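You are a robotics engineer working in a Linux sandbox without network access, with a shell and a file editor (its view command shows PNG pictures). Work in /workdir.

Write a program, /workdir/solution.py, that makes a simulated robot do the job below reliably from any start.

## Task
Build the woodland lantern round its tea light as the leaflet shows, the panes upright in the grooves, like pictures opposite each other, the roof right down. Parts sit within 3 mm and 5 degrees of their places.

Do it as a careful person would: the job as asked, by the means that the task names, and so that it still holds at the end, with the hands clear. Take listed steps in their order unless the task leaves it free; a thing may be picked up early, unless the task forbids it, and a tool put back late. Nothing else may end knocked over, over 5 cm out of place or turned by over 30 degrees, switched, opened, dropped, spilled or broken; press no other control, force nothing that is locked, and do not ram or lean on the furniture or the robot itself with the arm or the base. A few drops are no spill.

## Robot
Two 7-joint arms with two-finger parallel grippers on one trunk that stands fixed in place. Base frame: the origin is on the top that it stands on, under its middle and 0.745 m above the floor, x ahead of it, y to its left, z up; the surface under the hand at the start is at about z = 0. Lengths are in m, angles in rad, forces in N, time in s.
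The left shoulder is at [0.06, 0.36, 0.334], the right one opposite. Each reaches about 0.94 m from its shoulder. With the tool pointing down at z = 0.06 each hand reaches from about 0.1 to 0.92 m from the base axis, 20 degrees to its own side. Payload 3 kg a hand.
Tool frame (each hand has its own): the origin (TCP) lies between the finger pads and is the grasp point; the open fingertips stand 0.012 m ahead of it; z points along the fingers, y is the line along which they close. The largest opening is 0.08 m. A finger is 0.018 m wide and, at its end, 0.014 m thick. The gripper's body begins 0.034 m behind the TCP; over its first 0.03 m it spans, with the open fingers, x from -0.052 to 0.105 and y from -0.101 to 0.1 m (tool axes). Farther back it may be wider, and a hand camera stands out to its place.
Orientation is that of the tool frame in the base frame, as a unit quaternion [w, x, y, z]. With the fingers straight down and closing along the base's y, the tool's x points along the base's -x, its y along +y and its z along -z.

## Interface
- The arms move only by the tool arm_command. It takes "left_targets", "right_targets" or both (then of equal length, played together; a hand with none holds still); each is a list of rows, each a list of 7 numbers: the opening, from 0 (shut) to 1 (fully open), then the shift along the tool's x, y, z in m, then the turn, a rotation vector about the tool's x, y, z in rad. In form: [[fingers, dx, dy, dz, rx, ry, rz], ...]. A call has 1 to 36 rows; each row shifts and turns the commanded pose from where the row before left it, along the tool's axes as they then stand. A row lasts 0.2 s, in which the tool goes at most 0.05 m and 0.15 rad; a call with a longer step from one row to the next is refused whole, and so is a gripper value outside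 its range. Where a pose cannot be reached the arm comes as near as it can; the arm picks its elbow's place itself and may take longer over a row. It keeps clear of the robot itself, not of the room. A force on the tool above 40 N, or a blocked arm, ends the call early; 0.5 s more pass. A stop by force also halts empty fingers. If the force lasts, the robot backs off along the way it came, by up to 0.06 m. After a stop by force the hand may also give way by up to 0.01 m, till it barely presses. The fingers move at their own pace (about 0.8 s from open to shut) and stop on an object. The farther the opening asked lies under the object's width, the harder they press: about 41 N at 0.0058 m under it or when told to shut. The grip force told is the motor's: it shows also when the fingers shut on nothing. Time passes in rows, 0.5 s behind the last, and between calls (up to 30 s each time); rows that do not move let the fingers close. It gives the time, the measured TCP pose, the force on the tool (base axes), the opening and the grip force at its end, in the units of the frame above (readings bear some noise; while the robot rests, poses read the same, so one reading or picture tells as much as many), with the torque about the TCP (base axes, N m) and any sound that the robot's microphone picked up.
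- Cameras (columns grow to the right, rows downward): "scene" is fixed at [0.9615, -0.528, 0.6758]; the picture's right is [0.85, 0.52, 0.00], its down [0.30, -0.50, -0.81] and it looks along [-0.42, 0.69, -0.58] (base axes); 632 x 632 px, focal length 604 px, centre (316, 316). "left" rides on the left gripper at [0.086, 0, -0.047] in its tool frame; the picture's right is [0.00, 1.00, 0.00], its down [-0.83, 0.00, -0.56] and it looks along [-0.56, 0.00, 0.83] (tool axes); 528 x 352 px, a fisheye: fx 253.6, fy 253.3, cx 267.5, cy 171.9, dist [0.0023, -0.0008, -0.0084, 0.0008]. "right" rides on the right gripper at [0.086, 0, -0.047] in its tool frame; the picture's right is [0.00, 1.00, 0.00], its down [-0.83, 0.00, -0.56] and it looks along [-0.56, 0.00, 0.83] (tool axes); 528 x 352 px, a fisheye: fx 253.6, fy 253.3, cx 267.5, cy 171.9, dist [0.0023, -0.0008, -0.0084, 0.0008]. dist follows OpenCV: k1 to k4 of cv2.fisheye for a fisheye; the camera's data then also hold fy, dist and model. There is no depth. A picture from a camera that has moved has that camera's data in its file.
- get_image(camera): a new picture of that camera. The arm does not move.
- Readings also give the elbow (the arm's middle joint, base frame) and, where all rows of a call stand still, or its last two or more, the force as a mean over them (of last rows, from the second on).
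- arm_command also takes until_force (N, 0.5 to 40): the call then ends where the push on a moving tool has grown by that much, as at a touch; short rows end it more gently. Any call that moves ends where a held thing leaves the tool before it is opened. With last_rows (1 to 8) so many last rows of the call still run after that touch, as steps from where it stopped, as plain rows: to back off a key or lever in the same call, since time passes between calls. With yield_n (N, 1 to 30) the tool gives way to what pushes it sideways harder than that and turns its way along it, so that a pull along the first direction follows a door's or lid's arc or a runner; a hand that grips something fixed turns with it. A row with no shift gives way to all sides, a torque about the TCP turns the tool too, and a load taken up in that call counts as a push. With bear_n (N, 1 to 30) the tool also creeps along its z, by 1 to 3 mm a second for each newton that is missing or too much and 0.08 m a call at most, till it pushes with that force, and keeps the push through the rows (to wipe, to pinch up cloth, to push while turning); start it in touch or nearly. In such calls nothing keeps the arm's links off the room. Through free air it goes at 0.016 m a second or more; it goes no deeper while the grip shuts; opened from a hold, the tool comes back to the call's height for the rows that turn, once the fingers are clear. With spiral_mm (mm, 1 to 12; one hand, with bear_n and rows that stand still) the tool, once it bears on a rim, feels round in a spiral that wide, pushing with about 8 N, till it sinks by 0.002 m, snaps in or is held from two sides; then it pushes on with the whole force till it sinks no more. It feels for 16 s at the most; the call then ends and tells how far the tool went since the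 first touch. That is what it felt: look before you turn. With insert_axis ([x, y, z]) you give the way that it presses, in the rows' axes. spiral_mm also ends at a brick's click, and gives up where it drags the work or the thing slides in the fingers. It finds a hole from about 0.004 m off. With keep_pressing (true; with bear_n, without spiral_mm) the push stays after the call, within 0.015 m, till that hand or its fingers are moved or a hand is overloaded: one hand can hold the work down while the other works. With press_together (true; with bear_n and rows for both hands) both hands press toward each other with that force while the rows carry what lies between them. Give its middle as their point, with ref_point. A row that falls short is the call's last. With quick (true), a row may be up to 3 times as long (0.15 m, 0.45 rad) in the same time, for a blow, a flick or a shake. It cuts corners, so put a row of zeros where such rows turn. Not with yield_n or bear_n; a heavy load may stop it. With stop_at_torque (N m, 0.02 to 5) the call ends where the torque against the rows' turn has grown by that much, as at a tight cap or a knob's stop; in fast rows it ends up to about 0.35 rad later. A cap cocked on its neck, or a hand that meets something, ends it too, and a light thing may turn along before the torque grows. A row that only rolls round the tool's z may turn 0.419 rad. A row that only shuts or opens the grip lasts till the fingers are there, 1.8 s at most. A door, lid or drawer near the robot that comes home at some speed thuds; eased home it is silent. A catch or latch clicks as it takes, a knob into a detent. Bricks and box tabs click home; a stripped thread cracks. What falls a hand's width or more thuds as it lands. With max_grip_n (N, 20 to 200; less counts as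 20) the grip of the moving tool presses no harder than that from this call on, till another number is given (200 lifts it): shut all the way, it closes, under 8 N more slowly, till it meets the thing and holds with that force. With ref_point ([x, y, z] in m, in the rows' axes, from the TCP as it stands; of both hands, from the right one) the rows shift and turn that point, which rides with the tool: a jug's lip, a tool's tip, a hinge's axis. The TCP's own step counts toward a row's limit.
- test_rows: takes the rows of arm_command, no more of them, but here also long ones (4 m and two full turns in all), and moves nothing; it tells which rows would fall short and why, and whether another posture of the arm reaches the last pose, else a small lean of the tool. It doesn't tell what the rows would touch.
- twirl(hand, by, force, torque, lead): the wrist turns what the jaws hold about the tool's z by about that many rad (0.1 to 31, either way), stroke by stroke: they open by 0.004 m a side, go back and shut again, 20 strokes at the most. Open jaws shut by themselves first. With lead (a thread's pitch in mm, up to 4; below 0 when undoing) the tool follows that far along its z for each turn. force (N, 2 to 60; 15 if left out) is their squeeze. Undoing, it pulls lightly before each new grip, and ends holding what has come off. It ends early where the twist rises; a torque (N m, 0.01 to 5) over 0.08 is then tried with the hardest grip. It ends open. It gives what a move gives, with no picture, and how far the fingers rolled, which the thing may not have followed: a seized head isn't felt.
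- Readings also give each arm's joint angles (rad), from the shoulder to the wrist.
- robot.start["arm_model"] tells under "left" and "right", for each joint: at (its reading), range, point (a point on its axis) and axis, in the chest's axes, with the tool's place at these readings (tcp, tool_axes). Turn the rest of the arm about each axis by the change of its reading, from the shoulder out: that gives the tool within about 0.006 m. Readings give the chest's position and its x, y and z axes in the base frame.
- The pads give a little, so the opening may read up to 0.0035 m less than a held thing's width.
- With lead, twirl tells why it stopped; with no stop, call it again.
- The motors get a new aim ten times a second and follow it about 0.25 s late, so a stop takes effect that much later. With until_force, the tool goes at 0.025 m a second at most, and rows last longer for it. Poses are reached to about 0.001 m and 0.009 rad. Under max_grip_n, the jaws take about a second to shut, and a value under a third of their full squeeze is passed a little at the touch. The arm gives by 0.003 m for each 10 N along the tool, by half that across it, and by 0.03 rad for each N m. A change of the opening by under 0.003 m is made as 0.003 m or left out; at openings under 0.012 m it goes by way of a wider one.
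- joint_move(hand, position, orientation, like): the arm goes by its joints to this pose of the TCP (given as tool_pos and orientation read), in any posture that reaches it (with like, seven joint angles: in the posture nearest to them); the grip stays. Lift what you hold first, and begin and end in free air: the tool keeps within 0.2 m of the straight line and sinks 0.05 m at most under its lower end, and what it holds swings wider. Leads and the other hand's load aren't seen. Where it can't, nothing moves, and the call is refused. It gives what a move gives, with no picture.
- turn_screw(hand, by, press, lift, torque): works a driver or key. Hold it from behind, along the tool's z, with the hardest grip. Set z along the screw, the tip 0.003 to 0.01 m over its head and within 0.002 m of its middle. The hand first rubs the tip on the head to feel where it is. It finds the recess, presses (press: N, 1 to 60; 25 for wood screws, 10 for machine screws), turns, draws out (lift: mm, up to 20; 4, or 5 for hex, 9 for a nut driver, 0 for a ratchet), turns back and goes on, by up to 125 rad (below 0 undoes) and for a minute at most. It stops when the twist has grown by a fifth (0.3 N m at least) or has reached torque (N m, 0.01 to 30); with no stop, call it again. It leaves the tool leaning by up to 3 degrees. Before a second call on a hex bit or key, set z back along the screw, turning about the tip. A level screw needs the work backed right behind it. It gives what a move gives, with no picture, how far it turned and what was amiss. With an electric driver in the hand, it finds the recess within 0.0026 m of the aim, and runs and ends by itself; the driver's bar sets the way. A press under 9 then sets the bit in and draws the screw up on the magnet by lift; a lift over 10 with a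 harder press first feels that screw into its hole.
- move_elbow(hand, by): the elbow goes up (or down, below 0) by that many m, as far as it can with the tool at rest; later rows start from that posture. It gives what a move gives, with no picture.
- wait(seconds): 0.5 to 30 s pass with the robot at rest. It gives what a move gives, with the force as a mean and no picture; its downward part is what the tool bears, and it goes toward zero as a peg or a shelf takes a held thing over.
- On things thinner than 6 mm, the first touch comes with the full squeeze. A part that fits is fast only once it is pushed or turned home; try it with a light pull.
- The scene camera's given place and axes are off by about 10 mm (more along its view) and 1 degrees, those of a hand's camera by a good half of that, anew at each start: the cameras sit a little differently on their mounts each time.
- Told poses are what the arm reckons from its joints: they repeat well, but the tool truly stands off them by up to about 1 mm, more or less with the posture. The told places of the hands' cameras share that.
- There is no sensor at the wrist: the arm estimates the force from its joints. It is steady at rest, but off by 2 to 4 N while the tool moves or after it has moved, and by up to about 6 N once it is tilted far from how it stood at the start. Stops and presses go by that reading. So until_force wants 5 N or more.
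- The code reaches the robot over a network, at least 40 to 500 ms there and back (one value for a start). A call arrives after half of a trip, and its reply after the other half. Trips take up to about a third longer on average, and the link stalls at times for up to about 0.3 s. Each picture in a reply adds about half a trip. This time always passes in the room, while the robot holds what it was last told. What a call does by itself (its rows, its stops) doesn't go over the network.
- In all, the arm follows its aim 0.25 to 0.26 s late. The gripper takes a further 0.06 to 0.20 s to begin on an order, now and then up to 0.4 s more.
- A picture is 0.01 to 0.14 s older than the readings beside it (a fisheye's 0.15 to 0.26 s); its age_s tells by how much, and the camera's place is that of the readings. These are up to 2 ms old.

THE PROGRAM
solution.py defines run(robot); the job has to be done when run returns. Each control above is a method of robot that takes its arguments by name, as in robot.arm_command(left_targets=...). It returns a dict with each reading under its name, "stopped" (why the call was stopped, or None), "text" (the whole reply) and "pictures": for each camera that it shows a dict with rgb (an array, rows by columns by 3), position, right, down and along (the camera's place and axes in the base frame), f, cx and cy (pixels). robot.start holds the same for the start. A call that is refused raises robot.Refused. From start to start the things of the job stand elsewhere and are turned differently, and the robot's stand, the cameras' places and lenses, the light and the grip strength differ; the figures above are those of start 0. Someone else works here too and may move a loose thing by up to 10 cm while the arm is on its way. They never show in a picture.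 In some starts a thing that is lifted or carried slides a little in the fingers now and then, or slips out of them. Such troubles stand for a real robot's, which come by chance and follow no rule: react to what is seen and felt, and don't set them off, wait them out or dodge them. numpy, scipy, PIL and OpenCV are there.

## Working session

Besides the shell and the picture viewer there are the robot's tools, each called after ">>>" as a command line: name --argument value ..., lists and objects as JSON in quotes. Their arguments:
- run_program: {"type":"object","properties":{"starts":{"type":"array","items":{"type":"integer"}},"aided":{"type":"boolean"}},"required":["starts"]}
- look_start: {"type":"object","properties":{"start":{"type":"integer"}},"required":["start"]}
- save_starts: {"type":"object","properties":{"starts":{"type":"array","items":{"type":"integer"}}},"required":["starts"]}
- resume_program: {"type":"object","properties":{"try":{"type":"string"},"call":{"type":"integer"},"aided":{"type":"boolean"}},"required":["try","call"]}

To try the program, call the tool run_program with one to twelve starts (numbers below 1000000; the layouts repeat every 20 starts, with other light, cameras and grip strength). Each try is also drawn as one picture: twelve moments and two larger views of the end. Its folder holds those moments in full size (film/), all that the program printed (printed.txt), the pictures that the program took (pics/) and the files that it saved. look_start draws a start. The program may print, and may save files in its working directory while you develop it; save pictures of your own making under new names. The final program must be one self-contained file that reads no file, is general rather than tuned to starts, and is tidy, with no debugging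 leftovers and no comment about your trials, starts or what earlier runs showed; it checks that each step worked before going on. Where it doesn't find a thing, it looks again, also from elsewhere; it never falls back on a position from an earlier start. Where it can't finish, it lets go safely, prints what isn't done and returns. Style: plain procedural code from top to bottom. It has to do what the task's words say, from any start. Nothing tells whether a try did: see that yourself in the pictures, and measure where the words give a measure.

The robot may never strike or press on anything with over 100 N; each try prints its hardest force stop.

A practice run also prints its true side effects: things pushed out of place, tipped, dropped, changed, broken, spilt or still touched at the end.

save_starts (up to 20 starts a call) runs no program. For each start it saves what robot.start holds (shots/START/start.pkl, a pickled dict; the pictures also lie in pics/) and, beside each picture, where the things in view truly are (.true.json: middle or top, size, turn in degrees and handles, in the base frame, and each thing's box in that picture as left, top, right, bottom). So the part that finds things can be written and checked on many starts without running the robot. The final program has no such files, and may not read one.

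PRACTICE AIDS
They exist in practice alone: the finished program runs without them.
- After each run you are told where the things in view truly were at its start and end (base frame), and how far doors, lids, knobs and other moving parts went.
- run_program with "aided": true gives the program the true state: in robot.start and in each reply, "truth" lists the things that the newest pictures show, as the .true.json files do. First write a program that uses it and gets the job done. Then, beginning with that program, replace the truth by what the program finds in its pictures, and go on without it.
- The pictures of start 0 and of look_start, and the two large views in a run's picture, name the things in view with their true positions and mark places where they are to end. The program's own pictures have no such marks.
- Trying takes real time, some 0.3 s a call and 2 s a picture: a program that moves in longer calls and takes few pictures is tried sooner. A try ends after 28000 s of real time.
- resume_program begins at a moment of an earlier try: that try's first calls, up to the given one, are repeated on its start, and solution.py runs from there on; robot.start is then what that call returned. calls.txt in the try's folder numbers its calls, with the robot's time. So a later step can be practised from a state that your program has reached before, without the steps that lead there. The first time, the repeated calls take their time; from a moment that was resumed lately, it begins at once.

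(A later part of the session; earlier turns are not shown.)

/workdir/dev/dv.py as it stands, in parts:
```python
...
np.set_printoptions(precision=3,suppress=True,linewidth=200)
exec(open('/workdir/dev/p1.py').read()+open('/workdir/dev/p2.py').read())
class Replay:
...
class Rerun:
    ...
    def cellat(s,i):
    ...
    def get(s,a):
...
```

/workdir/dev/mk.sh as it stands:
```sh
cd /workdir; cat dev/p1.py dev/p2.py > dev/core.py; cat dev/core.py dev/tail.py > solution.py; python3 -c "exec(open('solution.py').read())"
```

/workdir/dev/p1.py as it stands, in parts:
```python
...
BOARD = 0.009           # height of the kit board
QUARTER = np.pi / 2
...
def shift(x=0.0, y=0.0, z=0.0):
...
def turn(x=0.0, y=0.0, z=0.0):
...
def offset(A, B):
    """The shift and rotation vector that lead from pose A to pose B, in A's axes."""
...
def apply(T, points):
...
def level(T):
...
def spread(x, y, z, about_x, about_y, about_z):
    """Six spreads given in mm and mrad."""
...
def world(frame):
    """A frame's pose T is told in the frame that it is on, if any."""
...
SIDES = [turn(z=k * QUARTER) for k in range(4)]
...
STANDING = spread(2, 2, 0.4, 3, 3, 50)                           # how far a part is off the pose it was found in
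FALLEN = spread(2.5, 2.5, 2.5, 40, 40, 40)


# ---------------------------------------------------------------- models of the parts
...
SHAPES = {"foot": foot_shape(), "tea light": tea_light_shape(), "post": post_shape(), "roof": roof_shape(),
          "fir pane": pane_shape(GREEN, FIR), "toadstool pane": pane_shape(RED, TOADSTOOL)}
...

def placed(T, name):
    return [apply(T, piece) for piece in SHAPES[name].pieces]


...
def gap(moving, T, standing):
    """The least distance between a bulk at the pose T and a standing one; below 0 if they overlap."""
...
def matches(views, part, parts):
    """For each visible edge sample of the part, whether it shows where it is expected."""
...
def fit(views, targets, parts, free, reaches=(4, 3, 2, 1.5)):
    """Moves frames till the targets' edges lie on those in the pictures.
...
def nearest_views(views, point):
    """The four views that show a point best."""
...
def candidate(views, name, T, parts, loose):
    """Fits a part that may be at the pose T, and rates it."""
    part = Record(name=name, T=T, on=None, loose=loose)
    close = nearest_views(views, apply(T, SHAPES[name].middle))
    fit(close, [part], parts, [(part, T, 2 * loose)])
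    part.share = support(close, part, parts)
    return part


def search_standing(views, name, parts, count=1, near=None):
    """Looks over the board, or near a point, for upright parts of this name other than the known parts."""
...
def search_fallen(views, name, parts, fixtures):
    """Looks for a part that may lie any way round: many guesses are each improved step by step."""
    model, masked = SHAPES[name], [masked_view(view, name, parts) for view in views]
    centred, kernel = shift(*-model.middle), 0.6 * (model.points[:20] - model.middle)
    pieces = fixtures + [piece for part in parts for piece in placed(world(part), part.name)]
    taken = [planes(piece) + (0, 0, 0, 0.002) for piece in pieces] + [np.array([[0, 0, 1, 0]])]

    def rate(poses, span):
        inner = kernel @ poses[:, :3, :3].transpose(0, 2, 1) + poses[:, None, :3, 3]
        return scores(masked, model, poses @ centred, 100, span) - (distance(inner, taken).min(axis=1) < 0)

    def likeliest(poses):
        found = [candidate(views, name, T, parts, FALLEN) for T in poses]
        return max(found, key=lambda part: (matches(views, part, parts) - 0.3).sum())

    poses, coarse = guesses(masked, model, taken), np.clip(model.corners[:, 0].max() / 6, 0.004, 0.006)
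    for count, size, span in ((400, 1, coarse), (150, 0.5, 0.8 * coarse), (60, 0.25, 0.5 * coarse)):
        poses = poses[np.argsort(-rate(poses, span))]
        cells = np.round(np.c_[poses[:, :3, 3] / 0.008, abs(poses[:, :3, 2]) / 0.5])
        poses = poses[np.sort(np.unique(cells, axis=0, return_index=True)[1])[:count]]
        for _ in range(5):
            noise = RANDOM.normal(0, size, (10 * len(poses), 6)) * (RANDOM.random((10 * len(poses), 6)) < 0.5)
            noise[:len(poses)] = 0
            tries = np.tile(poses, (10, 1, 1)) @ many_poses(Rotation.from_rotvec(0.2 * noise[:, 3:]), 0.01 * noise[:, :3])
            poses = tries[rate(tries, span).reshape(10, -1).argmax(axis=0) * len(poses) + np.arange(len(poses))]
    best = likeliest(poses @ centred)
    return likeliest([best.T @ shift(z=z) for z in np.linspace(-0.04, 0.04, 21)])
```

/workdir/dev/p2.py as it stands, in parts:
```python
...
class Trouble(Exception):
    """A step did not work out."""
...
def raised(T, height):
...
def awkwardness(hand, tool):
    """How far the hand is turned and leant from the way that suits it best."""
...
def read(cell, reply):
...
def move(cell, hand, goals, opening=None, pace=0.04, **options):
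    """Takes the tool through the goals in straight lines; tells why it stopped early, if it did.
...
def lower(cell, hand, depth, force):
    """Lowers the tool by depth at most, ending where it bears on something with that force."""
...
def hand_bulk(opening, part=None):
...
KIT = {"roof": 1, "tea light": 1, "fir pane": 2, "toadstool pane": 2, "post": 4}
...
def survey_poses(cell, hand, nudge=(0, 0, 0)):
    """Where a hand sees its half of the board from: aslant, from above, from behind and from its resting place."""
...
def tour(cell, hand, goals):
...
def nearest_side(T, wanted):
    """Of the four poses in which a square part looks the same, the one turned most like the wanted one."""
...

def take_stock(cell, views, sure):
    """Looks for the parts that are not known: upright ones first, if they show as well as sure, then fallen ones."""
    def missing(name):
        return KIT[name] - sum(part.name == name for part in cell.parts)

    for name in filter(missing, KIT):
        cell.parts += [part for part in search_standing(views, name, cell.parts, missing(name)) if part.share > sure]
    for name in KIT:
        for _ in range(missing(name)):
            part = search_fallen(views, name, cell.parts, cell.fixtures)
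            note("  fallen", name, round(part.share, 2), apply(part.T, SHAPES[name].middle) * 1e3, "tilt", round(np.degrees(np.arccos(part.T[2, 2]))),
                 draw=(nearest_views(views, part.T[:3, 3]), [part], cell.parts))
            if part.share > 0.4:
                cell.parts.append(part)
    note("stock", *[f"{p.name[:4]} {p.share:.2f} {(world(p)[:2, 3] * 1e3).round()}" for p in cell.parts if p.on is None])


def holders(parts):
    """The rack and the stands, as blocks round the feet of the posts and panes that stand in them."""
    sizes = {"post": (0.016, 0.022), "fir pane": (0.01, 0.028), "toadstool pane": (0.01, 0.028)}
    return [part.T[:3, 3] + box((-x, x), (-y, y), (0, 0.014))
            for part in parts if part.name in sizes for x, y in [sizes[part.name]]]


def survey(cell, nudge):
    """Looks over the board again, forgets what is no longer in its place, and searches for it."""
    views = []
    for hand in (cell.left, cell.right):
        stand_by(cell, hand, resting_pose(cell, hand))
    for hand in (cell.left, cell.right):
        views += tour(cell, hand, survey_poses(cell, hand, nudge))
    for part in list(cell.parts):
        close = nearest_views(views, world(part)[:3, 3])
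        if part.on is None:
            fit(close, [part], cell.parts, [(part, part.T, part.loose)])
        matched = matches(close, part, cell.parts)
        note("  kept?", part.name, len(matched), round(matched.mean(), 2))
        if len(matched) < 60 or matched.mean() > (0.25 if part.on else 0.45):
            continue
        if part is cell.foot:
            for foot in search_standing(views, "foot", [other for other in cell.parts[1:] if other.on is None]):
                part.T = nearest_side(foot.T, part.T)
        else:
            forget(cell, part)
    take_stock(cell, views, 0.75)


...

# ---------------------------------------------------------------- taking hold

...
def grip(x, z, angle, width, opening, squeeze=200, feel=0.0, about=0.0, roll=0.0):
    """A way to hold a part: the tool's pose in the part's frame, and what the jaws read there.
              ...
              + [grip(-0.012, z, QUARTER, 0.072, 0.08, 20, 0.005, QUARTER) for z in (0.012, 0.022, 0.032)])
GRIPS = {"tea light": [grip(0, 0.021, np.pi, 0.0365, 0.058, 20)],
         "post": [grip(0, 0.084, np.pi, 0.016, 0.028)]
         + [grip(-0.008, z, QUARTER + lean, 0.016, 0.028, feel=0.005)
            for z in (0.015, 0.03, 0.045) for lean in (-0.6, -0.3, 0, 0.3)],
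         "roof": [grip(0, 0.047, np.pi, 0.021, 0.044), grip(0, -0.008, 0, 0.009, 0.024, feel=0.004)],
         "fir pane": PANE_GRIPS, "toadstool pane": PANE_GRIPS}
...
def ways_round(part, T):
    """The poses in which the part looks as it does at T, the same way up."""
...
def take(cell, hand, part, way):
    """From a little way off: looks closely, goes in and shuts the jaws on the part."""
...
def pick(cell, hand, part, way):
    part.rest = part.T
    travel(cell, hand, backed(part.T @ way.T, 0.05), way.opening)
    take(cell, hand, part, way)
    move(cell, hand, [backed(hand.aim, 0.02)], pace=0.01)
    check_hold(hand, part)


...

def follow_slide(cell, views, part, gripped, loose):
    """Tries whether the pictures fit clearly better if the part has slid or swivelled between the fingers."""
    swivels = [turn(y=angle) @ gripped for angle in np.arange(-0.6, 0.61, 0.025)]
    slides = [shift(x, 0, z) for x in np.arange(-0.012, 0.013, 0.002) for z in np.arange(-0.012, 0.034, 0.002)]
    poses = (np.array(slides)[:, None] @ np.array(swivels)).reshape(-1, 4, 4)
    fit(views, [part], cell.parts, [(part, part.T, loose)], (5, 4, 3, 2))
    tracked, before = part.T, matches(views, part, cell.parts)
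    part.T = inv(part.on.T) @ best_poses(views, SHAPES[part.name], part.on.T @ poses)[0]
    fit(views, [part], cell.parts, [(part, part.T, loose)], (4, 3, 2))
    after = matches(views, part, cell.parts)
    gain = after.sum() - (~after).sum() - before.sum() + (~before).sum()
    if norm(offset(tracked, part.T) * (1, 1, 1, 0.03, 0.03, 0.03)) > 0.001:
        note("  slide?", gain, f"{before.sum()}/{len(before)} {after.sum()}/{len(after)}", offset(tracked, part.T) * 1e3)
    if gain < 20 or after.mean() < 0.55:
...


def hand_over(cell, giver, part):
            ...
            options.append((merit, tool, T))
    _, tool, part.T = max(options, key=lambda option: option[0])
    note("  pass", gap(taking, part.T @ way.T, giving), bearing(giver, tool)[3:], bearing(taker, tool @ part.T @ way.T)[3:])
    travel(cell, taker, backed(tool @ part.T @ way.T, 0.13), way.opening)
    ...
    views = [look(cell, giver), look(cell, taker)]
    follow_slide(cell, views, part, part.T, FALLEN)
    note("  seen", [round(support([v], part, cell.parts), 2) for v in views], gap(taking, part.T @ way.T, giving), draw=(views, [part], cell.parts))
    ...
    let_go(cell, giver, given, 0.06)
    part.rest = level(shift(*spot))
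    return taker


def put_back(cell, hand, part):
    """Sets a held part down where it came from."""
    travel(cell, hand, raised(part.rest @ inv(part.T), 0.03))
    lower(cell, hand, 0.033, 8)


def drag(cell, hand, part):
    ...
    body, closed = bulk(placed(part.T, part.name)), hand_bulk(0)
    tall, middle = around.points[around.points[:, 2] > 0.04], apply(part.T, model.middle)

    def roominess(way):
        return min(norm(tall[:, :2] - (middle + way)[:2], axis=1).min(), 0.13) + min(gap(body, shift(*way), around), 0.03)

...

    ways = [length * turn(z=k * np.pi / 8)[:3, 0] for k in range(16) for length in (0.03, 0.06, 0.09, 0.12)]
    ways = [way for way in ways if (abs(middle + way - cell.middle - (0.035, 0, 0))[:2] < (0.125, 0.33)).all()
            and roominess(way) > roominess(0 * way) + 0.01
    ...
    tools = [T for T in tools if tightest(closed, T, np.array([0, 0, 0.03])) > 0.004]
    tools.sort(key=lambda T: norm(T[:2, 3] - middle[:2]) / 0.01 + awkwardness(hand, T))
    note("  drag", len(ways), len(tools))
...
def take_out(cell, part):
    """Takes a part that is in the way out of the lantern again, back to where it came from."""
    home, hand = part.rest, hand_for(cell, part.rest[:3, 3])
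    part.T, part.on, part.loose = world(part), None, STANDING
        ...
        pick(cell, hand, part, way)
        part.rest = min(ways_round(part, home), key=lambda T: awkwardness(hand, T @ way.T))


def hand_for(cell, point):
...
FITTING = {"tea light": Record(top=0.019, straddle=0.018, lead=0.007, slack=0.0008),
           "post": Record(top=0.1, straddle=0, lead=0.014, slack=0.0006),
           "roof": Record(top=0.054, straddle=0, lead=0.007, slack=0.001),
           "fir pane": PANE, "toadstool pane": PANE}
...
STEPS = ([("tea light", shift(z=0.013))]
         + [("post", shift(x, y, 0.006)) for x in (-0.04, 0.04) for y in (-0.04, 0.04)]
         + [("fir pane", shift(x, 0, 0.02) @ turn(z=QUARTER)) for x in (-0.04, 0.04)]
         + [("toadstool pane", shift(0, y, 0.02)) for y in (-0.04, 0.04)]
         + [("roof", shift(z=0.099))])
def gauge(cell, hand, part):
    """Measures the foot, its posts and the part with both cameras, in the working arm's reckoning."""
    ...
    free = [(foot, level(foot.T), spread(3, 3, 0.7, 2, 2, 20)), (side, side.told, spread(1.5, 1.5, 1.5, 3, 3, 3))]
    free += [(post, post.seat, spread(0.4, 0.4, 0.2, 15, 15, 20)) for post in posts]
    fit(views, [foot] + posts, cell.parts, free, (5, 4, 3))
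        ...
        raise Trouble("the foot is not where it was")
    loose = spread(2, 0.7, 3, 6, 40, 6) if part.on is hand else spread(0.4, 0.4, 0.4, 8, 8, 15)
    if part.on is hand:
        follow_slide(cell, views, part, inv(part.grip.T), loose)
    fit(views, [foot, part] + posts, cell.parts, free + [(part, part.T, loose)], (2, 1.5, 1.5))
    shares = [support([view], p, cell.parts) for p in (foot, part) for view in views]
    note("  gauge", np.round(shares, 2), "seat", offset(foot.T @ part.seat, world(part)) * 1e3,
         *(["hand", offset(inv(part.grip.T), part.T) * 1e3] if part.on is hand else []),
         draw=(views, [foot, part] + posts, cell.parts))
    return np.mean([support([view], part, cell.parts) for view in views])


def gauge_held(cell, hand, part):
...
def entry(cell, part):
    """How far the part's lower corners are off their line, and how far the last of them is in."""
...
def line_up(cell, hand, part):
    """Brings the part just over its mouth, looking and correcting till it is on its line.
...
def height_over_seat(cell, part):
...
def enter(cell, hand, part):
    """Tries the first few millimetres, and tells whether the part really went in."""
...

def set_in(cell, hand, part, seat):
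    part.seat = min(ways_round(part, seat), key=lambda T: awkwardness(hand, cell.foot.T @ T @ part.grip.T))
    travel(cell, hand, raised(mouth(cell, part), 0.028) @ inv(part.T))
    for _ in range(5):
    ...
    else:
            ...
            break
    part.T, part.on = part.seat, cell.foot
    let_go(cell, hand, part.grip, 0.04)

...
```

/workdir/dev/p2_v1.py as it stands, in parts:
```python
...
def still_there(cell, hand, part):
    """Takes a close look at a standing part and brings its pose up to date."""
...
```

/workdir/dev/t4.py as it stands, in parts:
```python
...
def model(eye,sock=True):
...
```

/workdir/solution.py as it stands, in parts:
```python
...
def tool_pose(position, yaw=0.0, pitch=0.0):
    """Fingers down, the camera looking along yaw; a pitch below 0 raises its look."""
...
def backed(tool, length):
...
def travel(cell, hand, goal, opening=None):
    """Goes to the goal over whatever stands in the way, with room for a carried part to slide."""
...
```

```bash
cd /workdir && python3 - <<'EOF'
s=open('dev/p2.py').read()
def rep(a,b,n=1):
    global s
    assert s.count(a)==n,(a,s.count(a)); s=s.replace(a,b)
a=s.index('def take_stock'); b=s.index('def holders')
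s=s[:a]+'''def missing(cell, name):
    return KIT[name] - sum(part.name == name for part in cell.parts)


def forget(cell, part):
    cell.parts = [other for other in cell.parts if other is not part]


def take_stock(cell, views, sure):
    """Looks for the parts that are not known: upright ones first, if they show as well as sure, then fallen ones."""
    for name in KIT:
        if missing(cell, name):
            upright = search_standing(views, name, cell.parts, missing(cell, name))
            cell.parts += [part for part in upright if part.share > sure]
    for name in KIT:
        for _ in range(missing(cell, name)):
            part = search_fallen(views, name, cell.parts, cell.fixtures)
            note("  fallen", name, round(part.share, 2), middle(part) * 1e3, "tilt", round(np.degrees(np.arccos(part.T[2, 2]))), draw=(nearest_views(views, part.T[:3, 3]), [part], cell.parts))
            if part.share > 0.45:
                cell.parts.append(part)
    note("stock", *[f"{p.name[:4]} {p.share:.2f} {(world(p)[:2, 3] * 1e3).round()}" for p in cell.parts if p.on is None])


'''+s[b:]
a=s.index('def survey(cell'); b=s.index('# ---------------------------------------------------------------- taking hold')
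s=s[:a]+'''def still_there(cell, views, part):
    """Whether a part shows about where it was, or is too hidden to tell; a loose one's pose is brought up to date."""
    others = [other for other in cell.parts if other is not part]
    seen = candidate(views, part.name, world(part), others, FALLEN if part.on else part.loose)
    matched = matches(nearest_views(views, middle(seen)), seen, others)
    note("  kept?", part.name, len(matched), round(matched.mean(), 2))
    if part.on is None:
        part.T = seen.T
    return len(matched) < 60 or matched.mean() > 0.45


def survey(cell, nudge):
    """Looks over the board again, forgets what is no longer in its place, and searches for it."""
    foot, views = cell.foot, []
    for hand in (cell.left, cell.right):
        views += tour(cell, hand, survey_poses(cell, hand, nudge))
    if not still_there(cell, views, foot):
        for found in search_standing(views, "foot", []):
            foot.T = nearest_side(found.T, foot.T)
    gone = [part for part in cell.parts if part is not foot and not still_there(cell, views, part)]
    for part in gone:
        forget(cell, part)
    take_stock(cell, views, 0.75)
    for part in gone:       # a part that was built in stays so, unless it has turned up elsewhere
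        twin = next((other for other in cell.parts if norm(middle(other) - middle(part)) < 0.008), None)
        if part.on is foot and (twin or missing(cell, part.name)):
            forget(cell, twin)
            cell.parts.append(part)


'''+s[b:]
rep('''def follow_slide(cell, views, part, gripped, loose):''','''def between_pads(part):
    """The held part's pose with only the slide and swivel that the flat pads allow."""
    x, _, z, _, swivel, _ = offset(part.gripped, part.T)
    return part.gripped @ shift(x, 0, z) @ turn(y=swivel)


def follow_slide(cell, views, part, loose):''')
rep('''    swivels = [turn(y=angle) @ gripped for angle''','''    swivels = [turn(y=angle) @ inv(part.grip.T) for angle''')
rep('''    x, _, z, _, swivel, _ = offset(part.gripped, part.T)
    return part.gripped @ shift(x, 0, z) @ turn(y=swivel)''','''    x, _, z, _, swivel, _ = offset(np.eye(4), part.T @ part.grip.T)
    return shift(x, 0, z) @ turn(y=swivel) @ inv(part.grip.T)''')
rep('''    fit(views, [part], cell.parts, [(part, part.T, loose)], (5, 4, 3, 2))''','''    fit(views, [part], cell.parts, [(part, between_pads(part), loose)], (5, 4, 3, 2))''')
rep('''    fit(views, [part], cell.parts, [(part, part.T, loose)], (4, 3, 2))''','''    fit(views, [part], cell.parts, [(part, between_pads(part), loose)], (4, 3, 2))''')
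rep('''    follow_slide(cell, views, part, part.T, FALLEN)''','''    follow_slide(cell, views, part, FALLEN)''')
rep('''    _, tool, part.T = max(options, key=lambda option: option[0])
''','''    _, tool, T = max(options, key=lambda option: option[0])
    part.T, part.grip = T, Record(**{**vars(part.grip), "T": inv(T) @ part.T @ part.grip.T})
''')
rep('''spread(0.4, 0.4, 0.2, 15, 15, 20)''','''spread(0.4, 0.4, 0.2, 3, 3, 20)''')
rep('''    loose = spread(2, 0.7, 3, 6, 40, 6) if part.on is hand else spread(0.4, 0.4, 0.4, 8, 8, 15)
    if part.on is hand:
        follow_slide(cell, views, part, inv(part.grip.T), loose)
    fit(views, [foot, part] + posts, cell.parts, free + [(part, part.T, loose)], (2, 1.5, 1.5))
''','''    if part.on is hand:
        follow_slide(cell, views, part, HELD)
        free.append((part, between_pads(part), HELD))
    else:
        free.append((part, part.seat, spread(0.4, 0.4, 0.4, 8, 8, 15)))
    fit(views, [foot, part] + posts, cell.parts, free, (2, 1.5, 1.5))
''')
a=s.index('    for _ in range(5):\n        gauge_held'); b=s.index('    part.T, part.on = part.seat, cell.foot')
s=s[:a]+'''    for force in (8, 8, 8, 12, 16, 20):
        gauge_held(cell, hand, part)
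        line_up(cell, hand, part)
        if enter(cell, hand, part):
            lower(cell, hand, height_over_seat(cell, part) + 0.002, force)
            if height_over_seat(cell, part) < 0.003:
                break
        out = FITTING[part.name].lead + 0.012 - height_over_seat(cell, part)
        move(cell, hand, [raised(hand.aim, out)], pace=0.006)
    else:
        raise Trouble("it does not go in")
'''+s[b:]
rep('''def set_in(cell, hand, part, seat):
''','''def set_in(cell, hand, part, seat):
    """Lowers the held part into its seat; if it catches on the way, it is drawn out and lined up anew."""
''')
rep("apply(part.T, SHAPES[name].middle)","middle(part)",2)
rep('''    tall, middle = around.points[around.points[:, 2] > 0.04], apply(part.T, model.middle)''','''    tall, centre = around.points[around.points[:, 2] > 0.04], middle(part)''')
rep("(middle + way)[:2]","(centre + way)[:2]"); rep("abs(middle + way - cell.middle","abs(centre + way - cell.middle"); rep("T[:2, 3] - middle[:2]","T[:2, 3] - centre[:2]")
rep('''GRIPS = {"tea light": [grip(0, 0.021, np.pi, 0.0365, 0.058, 20)],''','''GRIPS = {"tea light": [grip(0, 0.021, np.pi, 0.0365, 0.058, 20)]
         + [grip(-0.006, 0.009, QUARTER + lean, 0.0365, 0.054, 20) for lean in (-0.5, -0.25, 0)],''')
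open('dev/p2.py','w').write(s)
s=open('dev/p1.py').read()
rep('''FALLEN = spread(2.5, 2.5, 2.5, 40, 40, 40)
''','''FALLEN = spread(2.5, 2.5, 2.5, 40, 40, 40)
HELD = spread(2, 0.5, 3, 4, 40, 3)                               # the pads hold a part flat, but it may slide and swivel
''')
rep('''def placed(T, name):''','''def middle(part):
    return apply(world(part), SHAPES[part.name].middle)


def placed(T, name):''')
rep("nearest_views(views, apply(T, SHAPES[name].middle))","nearest_views(views, middle(part))")
open('dev/p1.py','w').write(s)
EOF
sh dev/mk.sh; cat > dev/t8.py <<'EOF'
exec(open('/workdir/dev/dv.py').read())
# replay of the gauges at the jam, with the new priors
def note(*a,**k): print(*[x.round(1) if isinstance(x,np.ndarray) else x for x in a])
X=Rerun('017_start63'); part=None
for a in (358,361,364,367,370,373):
    V,T,O=X.get(a); cell=X.cellat(a); cell.foot=foot=T[0]; hand=cell.right
    for p in T[2:]: p.T=inv(foot.T)@p.T; p.on=foot; p.seat=min((s@r for n,s in STEPS for r in SIDES),key=lambda s:norm(offset(s,p.T)*(1,1,1,.1,.1,.1))); p.T=p.seat
    if part is None: part=T[1]; part.grip=GRIPS[part.name][0]; part.T=inv(part.grip.T); part.seat=shift(0,-.04,.02)
    part.on=hand; cell.parts=[foot,part]+T[2:]+[o for o in O]
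    for v in V: v.T=v.told
    it=iter(V); look=lambda c,h: next(it)
    gauge(cell,hand,part); print('   ',[(world(p)[:2,3]*1e3).round(1) for p in T[2:]],np.array(entry(cell,part))*1e3)
EOF
python3 dev/t8.py
```

```text
  gauge [1.  1.  0.8 0.8] seat [  1.    1.1 112.7  -1.6  -3.1  10.7] hand [ 0.3  0.2  0.8  0.3 -1.6  0.7]
    [array([479.1,  90. ]), array([398.9,  90.2]), array([398.9,  10. ]), array([478.9,   9.8])] [  1.533 -26.788]Traceback (most recent call last):
  File "/workdir/dev/t8.py", line 6, in <module>
    V,T,O=X.get(a); cell=X.cellat(a); cell.foot=foot=T[0]; hand=cell.right
          ~~~~~^^^
  File "<string>", line 50, in get
  File "<string>", line 46, in viewat
  File "/workdir/dev/t8.py", line 11, in <lambda>
    it=iter(V); look=lambda c,h: next(it)
                                 ~~~~^^^^
StopIteration
```

```bash
cd /workdir && sed -i 's/^    gauge(cell,hand,part);/    gauge(cell,hand,part); look=L0;/; s/^X=Rerun/L0=look; X=Rerun/' dev/t8.py && python3 dev/t8.py
```

```text
  gauge [1.  1.  0.8 0.8] seat [  1.    1.1 112.7  -1.6  -3.1  10.7] hand [ 0.3  0.2  0.8  0.3 -1.6  0.7]
    [array([479.1,  90. ]), array([398.9,  90.2]), array([398.9,  10. ]), array([478.9,   9.8])] [  1.533 -26.788]
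  gauge [0.9 0.9 0.7 0.8] seat [-2.2  0.  89.8  0.1  7.9  2.6] hand [0.1 0.1 1.  0.5 9.5 0.2]
    [array([479.2,  90.1]), array([399. ,  90.1]), array([399.2,   9.9]), array([479.1,   9.9])] [ 1.068 -4.042]
  gauge [0.7 0.9 0.7 0.8] seat [-0.2 -0.2 90.4 -0.3 -6.2  1.7] hand [-0.   0.1  0.9  0.1  2.3  0.3]
    [array([478.7,  90.2]), array([398.6,  90.3]), array([398.6,  10.2]), array([478.5,  10.2])] [ 0.177 -4.616]
  gauge [0.8 1.  0.7 0.7] seat [ 0.1  0.8 90.   6.7 -2.3  3.4] hand [0.1 0.3 1.  0.6 1.9 0.7]
    [array([479.,  90.]), array([398.8,  90. ]), array([398.9,   9.8]), array([478.8,   9.9])] [ 0.906 -4.089]
  gauge [1.  1.  0.7 0.7] seat [-0.9  0.2 89.7  0.3 -3.  24.1] hand [0.4 0.2 0.7 0.6 2.5 0.5]
    [array([479.4,  90.4]), array([399.1,  90.5]), array([399.2,  10.3]), array([479.1,  10.2])] [ 1.038 -3.816]
  slide? 0 94/136 93/134 [  0.9  -0.    0.1   1.2 -29.2   0.2]
  gauge [0.9 0.9 0.6 0.7] seat [-0.7  0.2 79.3 -0.4 -7.9 27.7] hand [ 0.3  0.2  0.7  0.2 -2.5  0. ]
    [array([479.3,  90. ]), array([399. ,  90.4]), array([398.4,  10.3]), array([478.7,   9.9])] [1.183 6.48 ]
```

```bash
cd /workdir && cat > dev/exp3.py <<'EOF'

TIP = {'tea light': 1.2, 'roof': 1.75}
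_set_in3 = set_in
def set_in(cell, hand, part, seat):
    if part.name in TIP:
        pitch = TIP.pop(part.name); F = cell.foot.T[:3, 3]
        travel(cell, hand, tool_pose(F + (0.09, 0.15, 0.11 if part.name == 'tea light' else 0.13), -1.57, -pitch))
        move(cell, hand, [hand.aim] * 3, 0.08); move(cell, hand, [backed(hand.aim, 0.04)]); move(cell, hand, [hand.aim], 0)
        raise Trouble('injected tip')
    _set_in3(cell, hand, part, seat)
EOF
sh dev/mk.sh; cat dev/exp3.py >> solution.py
```

```text
(no output)
```

>>> run_program --starts '[64,65,66,67]' --aided true

```text
start 64: the program ran to its end; ended at 860 s after 379 calls; force stops 0; side effects: wl light on the floor; picture: runs/018_start64/film.png
truly, at the start (base frame, m): electric tea light middle [0.665, 0.186, 0.028], turned -130.0 degrees; grooved post middle [0.41, 0.146, 0.059], turned 90.0 degrees; grooved post middle [0.41, 0.192, 0.059], turned 90.0 degrees; grooved post middle [0.41, 0.238, 0.059], turned 90.0 degrees; grooved post middle [0.41, 0.284, 0.059], turned 90.0 degrees; fir pane middle [0.415, -0.165, 0.05], turned 90.0 degrees; toadstool pane middle [0.415, -0.27, 0.05], turned 90.0 degrees; toadstool pane middle [0.51, -0.165, 0.05], turned 90.0 degrees; fir pane middle [0.51, -0.27, 0.05], turned 90.0 degrees; lantern roof middle [0.557, 0.344, 0.036], turned -151.0 degrees; lantern foot middle [0.49, 0.0, 0.019], turned 90.0 degrees; lantern kit board middle [0.525, 0.0, 0.012], turned 90.0 degrees; lantern leaflet middle [0.241, 0.041, 0.133], turned 89.0 degrees
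truly, at the end (base frame, m): electric tea light middle [1.826, 1.71, -0.726], turned 28.0 degrees; grooved post middle [0.41, 0.146, 0.059], turned 90.0 degrees; grooved post middle [0.41, 0.192, 0.059], turned 90.0 degrees; grooved post middle [0.41, 0.238, 0.059], turned 90.0 degrees; grooved post middle [0.41, 0.284, 0.059], turned 90.0 degrees; fir pane middle [0.415, -0.165, 0.05], turned 90.0 degrees; toadstool pane middle [0.415, -0.27, 0.05], turned 90.0 degrees; toadstool pane middle [0.51, -0.165, 0.05], turned 90.0 degrees; fir pane middle [0.51, -0.27, 0.05], turned 90.0 degrees; lantern roof middle [0.557, 0.344, 0.036], turned -151.0 degrees; lantern leaflet middle [0.241, 0.041, 0.133], turned 89.0 degrees; lantern foot middle [0.49, 0.0, 0.019], turned 90.0 degrees; lantern kit board middle [0.525, 0.0, 0.012], turned 90.0 degrees
374 TROUBLE it was not found
Stopped: it was not found. Not built in: tea light, post, post, post, post, fir pane, fir pane, toadstool pane, toadstool pane, roof.
 calls 380 cpu 220

start 65: the program ran to its end; ended at 393 s after 172 calls; force stops 3, the hardest at 40 N; side effects: wl light is still touched; wood lantern board is still touched; picture: runs/018_start65/film.png
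truly, at the start (base frame, m): electric tea light middle [0.695, 0.136, 0.028], turned -99.0 degrees; grooved post middle [0.46, 0.096, 0.059], turned 90.0 degrees; grooved post middle [0.46, 0.142, 0.059], turned 90.0 degrees; grooved post middle [0.46, 0.188, 0.059], turned 90.0 degrees; grooved post middle [0.46, 0.234, 0.059], turned 90.0 degrees; fir pane middle [0.465, -0.215, 0.05], turned 90.0 degrees; toadstool pane middle [0.465, -0.32, 0.05], turned 90.0 degrees; toadstool pane middle [0.56, -0.215, 0.05], turned 90.0 degrees; fir pane middle [0.56, -0.32, 0.05], turned 90.0 degrees; lantern roof middle [0.576, 0.208, 0.036], turned -91.0 degrees; lantern leaflet middle [0.297, -0.173, 0.133], turned 91.0 degrees; lantern foot middle [0.54, -0.05, 0.019], turned 90.0 degrees; lantern kit board middle [0.575, -0.05, 0.012], turned 90.0 degrees
truly, at the end (base frame, m): electric tea light middle [0.615, -0.008, 0.203], turned -135.0 degrees; grooved post middle [0.46, 0.084, 0.059], turned 90.0 degrees; grooved post middle [0.46, 0.13, 0.059], turned 90.0 degrees; grooved post middle [0.46, 0.176, 0.059], turned 90.0 degrees; grooved post middle [0.46, 0.222, 0.059], turned 90.0 degrees; fir pane middle [0.462, -0.245, 0.05], turned 90.0 degrees; toadstool pane middle [0.466, -0.329, 0.05], turned 90.0 degrees; toadstool pane middle [0.561, -0.224, 0.05], turned 90.0 degrees; fir pane middle [0.565, -0.329, 0.05], turned 90.0 degrees; lantern roof middle [0.576, 0.199, 0.036], turned -91.0 degrees; lantern foot middle [0.54, -0.059, 0.019], turned 90.0 degrees; lantern kit board middle [0.575, -0.062, 0.012], turned 90.0 degrees; lantern leaflet middle [0.29, -0.175, 0.133], turned 92.0 degrees
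the measured one. Not built in: tea light, post, post, post, post, fir pane, fir pane, toadstool pane, toadstool pane, roof.
173   stopped stopped in row 16 (left hand): the force on the tool passed its limit at 40 N (the readings are from after the stop); the commanded pose is now the measured one
 calls 173 cpu 69

start 66: the program ran to its end; ended at 918 s after 379 calls; force stops 1, the hardest at 48 N; side effects: none; picture: runs/018_start66/film.png
truly, at the start (base frame, m): electric tea light middle [0.68, 0.186, 0.028], turned 48.0 degrees; grooved post middle [0.46, 0.246, 0.059], turned 90.0 degrees; grooved post middle [0.46, 0.292, 0.059], turned 90.0 degrees; grooved post middle [0.46, 0.338, 0.059], turned 90.0 degrees; grooved post middle [0.46, 0.384, 0.059], turned 90.0 degrees; fir pane middle [0.465, -0.065, 0.05], turned 90.0 degrees; toadstool pane middle [0.465, -0.17, 0.05], turned 90.0 degrees; toadstool pane middle [0.56, -0.065, 0.05], turned 90.0 degrees; fir pane middle [0.56, -0.17, 0.05], turned 90.0 degrees; lantern roof middle [0.573, 0.351, 0.036], turned -30.0 degrees; lantern foot middle [0.54, 0.1, 0.019], turned 90.0 degrees; lantern leaflet middle [0.279, 0.064, 0.133], turned 92.0 degrees; lantern kit board middle [0.575, 0.1, 0.012], turned 90.0 degrees
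truly, at the end (base frame, m): electric tea light middle [0.396, 0.217, 0.019], turned 65.0 degrees; grooved post middle [0.46, 0.246, 0.059], turned 90.0 degrees; grooved post middle [0.46, 0.292, 0.059], turned 90.0 degrees; grooved post middle [0.46, 0.338, 0.059], turned 90.0 degrees; grooved post middle [0.46, 0.384, 0.059], turned 90.0 degrees; fir pane middle [0.465, -0.065, 0.05], turned 90.0 degrees; toadstool pane middle [0.465, -0.17, 0.05], turned 90.0 degrees; toadstool pane middle [0.56, -0.065, 0.05], turned 90.0 degrees; fir pane middle [0.56, -0.17, 0.05], turned 90.0 degrees; lantern roof middle [0.573, 0.351, 0.036], turned -30.0 degrees; lantern leaflet middle [0.279, 0.063, 0.133], turned 92.0 degrees; lantern foot middle [0.54, 0.1, 0.019], turned 90.0 degrees; lantern kit board middle [0.575, 0.1, 0.012], turned 90.0 degrees
374 TROUBLE there is no room to grip it
Stopped: there is no room to grip it. Not built in: tea light, post, post, post, post, fir pane, fir pane, toadstool pane, toadstool pane, roof.
 calls 380 cpu 261

start 67: the program ran to its end; ended at 946 s after 380 calls; force stops 0; side effects: wl light on the floor; picture: runs/018_start67/film.png
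truly, at the start (base frame, m): electric tea light middle [0.651, 0.213, 0.028], turned -156.0 degrees; grooved post middle [0.41, 0.196, 0.059], turned 90.0 degrees; grooved post middle [0.41, 0.242, 0.059], turned 90.0 degrees; grooved post middle [0.41, 0.288, 0.059], turned 90.0 degrees; grooved post middle [0.41, 0.334, 0.059], turned 90.0 degrees; fir pane middle [0.415, -0.115, 0.05], turned 90.0 degrees; toadstool pane middle [0.415, -0.22, 0.05], turned 90.0 degrees; toadstool pane middle [0.51, -0.115, 0.05], turned 90.0 degrees; fir pane middle [0.51, -0.22, 0.05], turned 90.0 degrees; lantern roof middle [0.513, 0.277, 0.036], turned 16.0 degrees; lantern foot middle [0.49, 0.05, 0.019], turned 90.0 degrees; lantern kit board middle [0.525, 0.05, 0.012], turned 90.0 degrees; lantern leaflet middle [0.244, 0.038, 0.133], turned 93.0 degrees
truly, at the end (base frame, m): grooved post middle [0.41, 0.196, 0.059], turned 90.0 degrees; grooved post middle [0.41, 0.242, 0.059], turned 90.0 degrees; grooved post middle [0.41, 0.288, 0.059], turned 90.0 degrees; grooved post middle [0.41, 0.334, 0.059], turned 90.0 degrees; fir pane middle [0.415, -0.115, 0.05], turned 90.0 degrees; toadstool pane middle [0.415, -0.22, 0.05], turned 90.0 degrees; toadstool pane middle [0.51, -0.115, 0.05], turned 90.0 degrees; fir pane middle [0.51, -0.22, 0.05], turned 90.0 degrees; lantern roof middle [0.513, 0.277, 0.036], turned 16.0 degrees; lantern foot middle [0.49, 0.05, 0.019], turned 90.0 degrees; lantern kit board middle [0.525, 0.05, 0.012], turned 90.0 degrees; lantern leaflet middle [0.244, 0.038, 0.133], turned 93.0 degrees
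375 TROUBLE it was not found
Stopped: it was not found. Not built in: tea light, post, post, post, post, fir pane, fir pane, toadstool pane, toadstool pane, roof.
 calls 381 cpu 337
```

```bash
cd /workdir; grep -v -E "kept|stock" runs/018_start65/log.txt | cut -c1-190; grep -v -E "kept|stock" runs/018_start66/log.txt | cut -c1-150 | head -24
```

```text
 20 cal left 7 [1. 7.7 -2.8 -8.7 1.8 -5.9] [539.5 -51.9 9. ]
 34 cal right 7 [0.3 6.9 -7.4 -1.5 -7.9 5.6] [540.1 -50.2 9. ]
 34 tea light left
 34   choose 0 14.0 [-0. -0. -0.52]
 37   look 0.75 [695.4 134.9 8.7]
 40   grip 0.0365 [0.5 -0.1 1. -4.4 0.6 -2.7] [0.2 -1. 0.9]
 45 TROUBLE injected tip
 67   fallen tea light 0.64 [638. 88.4 29.7] tilt 91
 67 tea light left
 67   choose 3 14.5 [0. -0.1 -1.6]
 69   look 0.83 [637.1 108.5 30. ]
 72   grip 0.0364 [0.2 0.3 0.2 4.1 -0.9 -1.7] [1.7 -0.9 1.3]
 73   pass -0.006239092362730868 [-0.8 -0. -1.6] [0.8 -0. 1. ]
 78   slide? -15 104/174 99/179 [-1.4 0.1 1.7 11.8 11.8 1.8]
 78   seen [np.float64(0.45), np.float64(0.63)] -0.006466714110780359
 78 TROUBLE there is no room for the other hand on it
 82   off aim left [-82.1 -97.9 109.2 -1510.5 -229.6 556.9] [-1.3 -1.5 -0.1]
 83   lower 33.0 False [-0.8 -2.5 -0.1] [654.7 14.3 196.9]
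 86   stopped stopped in row 20 (left hand): the force on the tool passed its limit at 40 N (the readings are from after the stop); the commanded pose is now the measured one
 86 TROUBLE stopped in row 20 (left hand): the force on the tool passed its limit at 40 N (the readings are from after the stop); the commanded pose is now the measured one
108   fallen tea light 0.79 [616. -6.5 28. ] tilt 89
108 tea light left
108   choose 3 2.0 [-0.3 0.3 -3.9]
111   look 0.9 [632. -22.8 32. ]
114   grip 0.0361 [-0.4 -0.4 -0. 7.1 -2.9 -2.3] [0.8 -1.2 -0.2]
115   pass -0.006386279859491008 [-0.8 -0. -1.6] [0.8 -0. 1. ]
120   seen [np.float64(0.41), np.float64(0.94)] -0.006300194031943197
120 TROUBLE there is no room for the other hand on it
125   stopped stopped in row 3 (left hand): the arm was blocked (hand on something outside); the commanded pose is now the measured one
125 TROUBLE stopped in row 3 (left hand): the arm was blocked (hand on something outside); the commanded pose is now the measured one
129   stopped stopped in row 15 (left hand): the arm was blocked (hand on something outside); the commanded pose is now the measured one
129 TROUBLE stopped in row 15 (left hand): the arm was blocked (hand on something outside); the commanded pose is now the measured one
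133   stopped stopped in row 14 (left hand): the arm was blocked (hand on something outside); the commanded pose is now the measured one
133 TROUBLE stopped in row 14 (left hand): the arm was blocked (hand on something outside); the commanded pose is now the measured one
137   stopped stopped in row 14 (left hand): the arm was blocked; the commanded pose is now the measured one
137 TROUBLE stopped in row 14 (left hand): the arm was blocked; the commanded pose is now the measured one
141   stopped stopped in row 15 (left hand): the arm was blocked; the commanded pose is now the measured one
141 TROUBLE stopped in row 15 (left hand): the arm was blocked; the commanded pose is now the measured one
145   stopped stopped in row 14 (left hand): the arm was blocked; the commanded pose is now the measured one
145 TROUBLE stopped in row 14 (left hand): the arm was blocked; the commanded pose is now the measured one
149   stopped stopped in row 14 (left hand): the force on the tool passed its limit at 40 N (the readings are from after the stop); the commanded pose is now the measured one
149 TROUBLE stopped in row 14 (left hand): the force on the tool passed its limit at 40 N (the readings are from after the stop); the commanded pose is now the measured one
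153   stopped stopped in row 15 (left hand): the arm was blocked; the commanded pose is now the measured one
153 TROUBLE stopped in row 15 (left hand): the arm was blocked; the commanded pose is now the measured one
157   stopped stopped in row 15 (left hand): the arm was blocked; the commanded pose is now the measured one
157 TROUBLE stopped in row 15 (left hand): the arm was blocked; the commanded pose is now the measured one
161   stopped stopped in row 15 (left hand): the arm was blocked (hand on something outside); the commanded pose is now the measured one
161 TROUBLE stopped in row 15 (left hand): the arm was blocked (hand on something outside); the commanded pose is now the measured one
165   stopped stopped in row 15 (left hand): the arm was blocked (hand on something outside); the commanded pose is now the measured one
165 TROUBLE stopped in row 15 (left hand): the arm was blocked (hand on something outside); the commanded pose is now the measured one
169   stopped stopped in row 15 (left hand): the arm was blocked (hand on something outside); the commanded pose is now the measured one
169 TROUBLE stopped in row 15 (left hand): the arm was blocked (hand on something outside); the commanded pose is now the measured one
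Stopped: stopped in row 15 (left hand): the arm was blocked (hand on something outside); the commanded pose is now the measured one. Not built in: tea light, post, post, post, post, fir pane
173   stopped stopped in row 16 (left hand): the force on the tool passed its limit at 40 N (the readings are from after the stop); the commanded pose is now the measured one
 20 cal left 7 [-1.8 -2.3 -5.6 -5.8 -4.2 2.9] [540.3 99. 9.1]
 34 cal right 7 [-7.5 4.6 0.3 -7.2 -10.2 -5. ] [539.7 100.4 9. ]
 34 tea light left
 34   choose 0 14.0 [-0. -0. -0.51]
 36   look 0.97 [678.8 186. 9.3]
 39   grip 0.0365 [0.9 0. 0.4 -1.9 4.4 4.4] [-1.1 -0.1 0.6]
 45 TROUBLE injected tip
 67   fallen tea light 0.63 [632.7 238.8 27.7] tilt 94
 67 tea light left
 67   choose 3 10.3 [0.1 0.1 -1.6]
 69   look 0.89 [633. 259.7 30.8]
 72   grip 0.0361 [0.3 -0.3 -0.3 -0.9 2.7 -0.7] [-0.8 0.4 -0.4]
 73   pass -0.00572818692892061 [-0.8 -0. -1.6] [0.8 -0. 1.3]
 78   slide? -30 95/183 67/157 [11.7 3.7 2.3 148.9 -525.9 -4.9]
 78   seen [np.float64(0.52), np.float64(0.52)] -0.0029813290523481323
 78 TROUBLE there is no room for the other hand on it
 82   off aim left [-58.8 -43.7 170. -1334.5 -321.6 691.5] [3.2 0.4 0.6]
 83   lower 33.0 False [2.9 1.7 0.6] [647.4 181.6 218. ]
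 87   off aim left [126.4 -348. 104.8 992.2 -11.5 608.1] [2.3 1.4 2.4]
 88   stopped stopped in row 19 (left hand): the force on the tool passed its limit at 48 N (the readings are from after the stop) (hand on the other 
 88 TROUBLE stopped in row 19 (left hand): the force on the tool passed its limit at 48 N (the readings are from after the stop) (hand on the other ar
 91   off aim left [-7.5 -2.6 -3.8 -5.6 -11.8 15.5] [0.8 0.1 -0.5]
 94   off aim right [-5.2 -11.1 -14. -23.7 -15.8 15.7] [1.2 0. 0.5]
 95   off aim left [-3.8 1.6 0.2 4.9 4.7 19.9] [1.8 1.8 -0.5]
```

View /workdir/runs/018_start65/film.png

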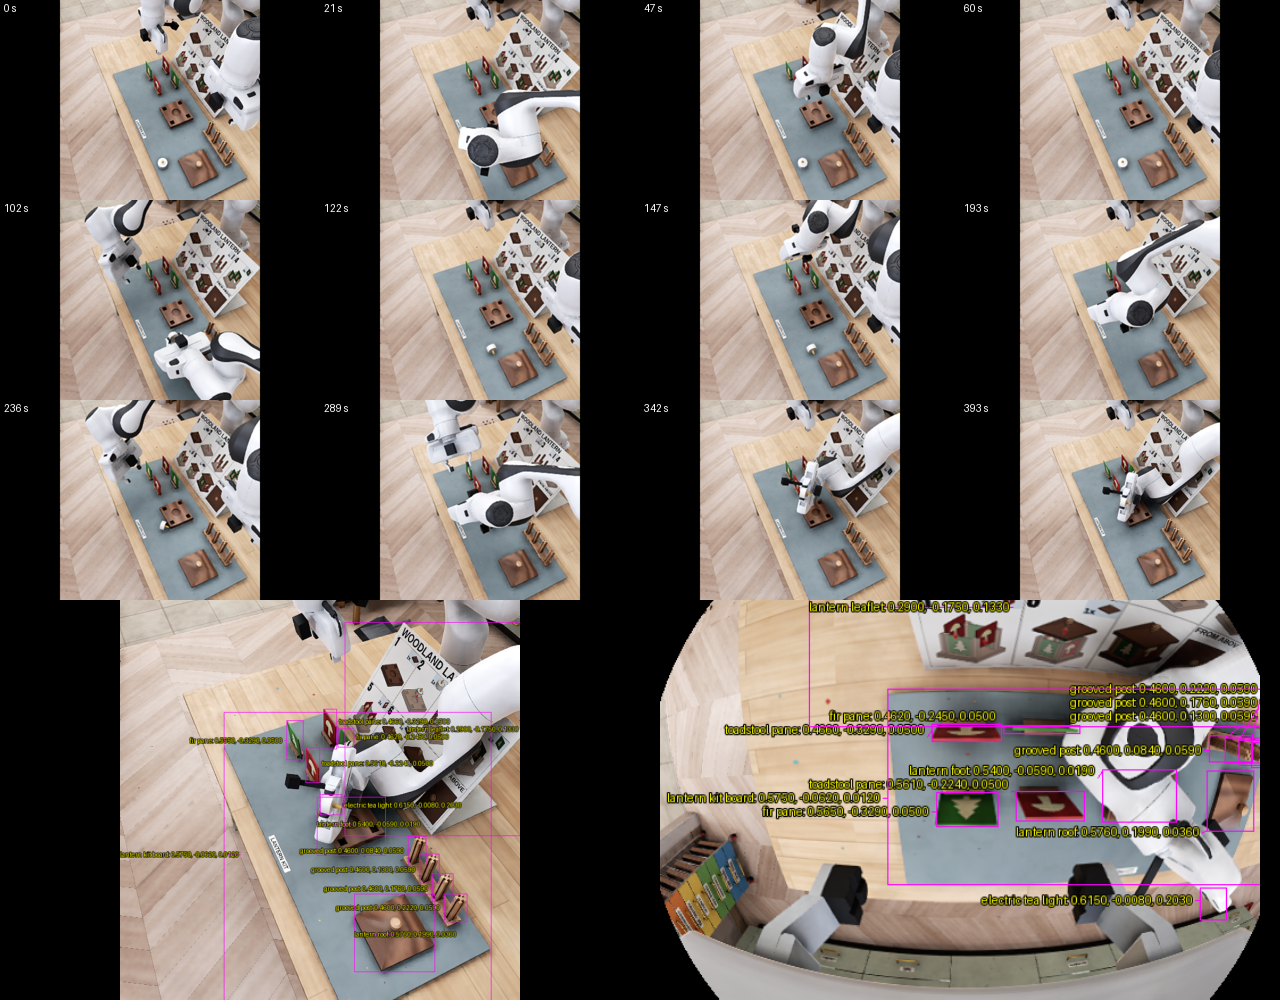

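```bash
cd /workdir && python3 - <<'EOF'
s=open('dev/p2.py').read()
def rep(a,b,n=1):
    global s
    assert s.count(a)==n,(a,s.count(a)); s=s.replace(a,b)
rep('''    part.rest = part.T
    travel(cell, hand, backed(part.T @ way.T, 0.05), way.opening)
    take(cell, hand, part, way)
''','''    travel(cell, hand, backed(part.T @ way.T, 0.05), way.opening)
    take(cell, hand, part, way)
    part.source = hand.aim
''')
rep('''    part.rest = level(shift(*spot))
''','''    part.source = tool_pose((*spot[:2], BOARD + way.T[2, 3]))
''')
rep('''    travel(cell, hand, raised(part.rest @ inv(part.T), 0.03))
    lower(cell, hand, 0.033, 8)''','''    slide = (part.T @ part.grip.T)[2, 3]
    travel(cell, hand, raised(part.source, 0.02 + slide))
    lower(cell, hand, 0.023, 8)''')
rep('''    home, hand = part.rest, hand_for(cell, part.rest[:3, 3])''','''    source, hand = part.source, hand_for(cell, part.source[:3, 3])''')
rep('''        part.rest = min(ways_round(part, home), key=lambda T: awkwardness(hand, T @ way.T))''','''        part.source = source''')
rep('''            put_back(cell, hand, part)
''','''            with suppress(Trouble):
                put_back(cell, hand, part)
''')
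open('dev/p2.py','w').write(s)
EOF
cat > dev/t8.py <<'EOF'
exec(open('/workdir/dev/dv.py').read())
part=Record(name='tea light')
for op in (.058,.05,.046):
  for x,z,lean in ((-.006,.009,0),(-.006,.007,-.3),(-.008,.006,-.3),(-.008,.006,-.4),(-.007,.005,-.5)):
    g=grip(x,z,QUARTER+lean,.0365,.05); w=GRIPS['tea light'][0]
    giving,taking=hand_bulk(g.opening),hand_bulk(op)
    print(op,x,z,lean,round(max(gap(taking,T@w.T,giving) for T in ways_round(part,inv(g.T)))*1e3,1))
EOF
python3 dev/t8.py
```

```text
0.058 -0.006 0.009 0 -6.0
0.058 -0.006 0.007 -0.3 -3.8
0.058 -0.008 0.006 -0.3 -3.4
0.058 -0.008 0.006 -0.4 -0.2
0.058 -0.007 0.005 -0.5 2.7
0.05 -0.006 0.009 0 -6.0
0.05 -0.006 0.007 -0.3 -2.9
0.05 -0.008 0.006 -0.3 -0.7
0.05 -0.008 0.006 -0.4 1.7
0.05 -0.007 0.005 -0.5 5.1
0.046 -0.006 0.009 0 -6.0
0.046 -0.006 0.007 -0.3 -1.2
0.046 -0.008 0.006 -0.3 1.0
0.046 -0.008 0.006 -0.4 3.4
0.046 -0.007 0.005 -0.5 6.9
```

```bash
cd /workdir && python3 - <<'EOF'
s=open('dev/p2.py').read()
a=s.index('GRIPS = {"tea light"'); b=s.index('         "post": [grip(0, 0.084')
s=s[:a]+'''GRIPS = {"tea light": [grip(0, 0.021, np.pi, 0.0365, 0.05, 20), grip(-0.007, 0.005, QUARTER - 0.48, 0.0365, 0.054, 20)],
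'''+s[b:]
open('dev/p2.py','w').write(s)
EOF
cat > dev/exp3.py <<'EOF'

TIP = {'tea light': 1.2, 'roof': 1.75}
_set_in3 = set_in; _build3 = build
def build(cell):
    global STEPS
    STEPS = STEPS[:1] if cell.middle[0] > 0.52 else STEPS[1:5] + STEPS[-1:]
    _build3(cell)
def set_in(cell, hand, part, seat):
    if part.name in TIP:
        pitch = TIP.pop(part.name); F = cell.foot.T[:3, 3]
        travel(cell, hand, tool_pose(F + (0.09, 0.15, 0.11 if part.name == 'tea light' else 0.13), -1.57, -pitch))
        move(cell, hand, [hand.aim] * 3, 0.08); move(cell, hand, [backed(hand.aim, 0.04)]); move(cell, hand, [hand.aim], 0)
        raise Trouble('injected tip')
    _set_in3(cell, hand, part, seat)
EOF
sh dev/mk.sh; cat dev/exp3.py >> solution.py
```

```text
(no output)
```

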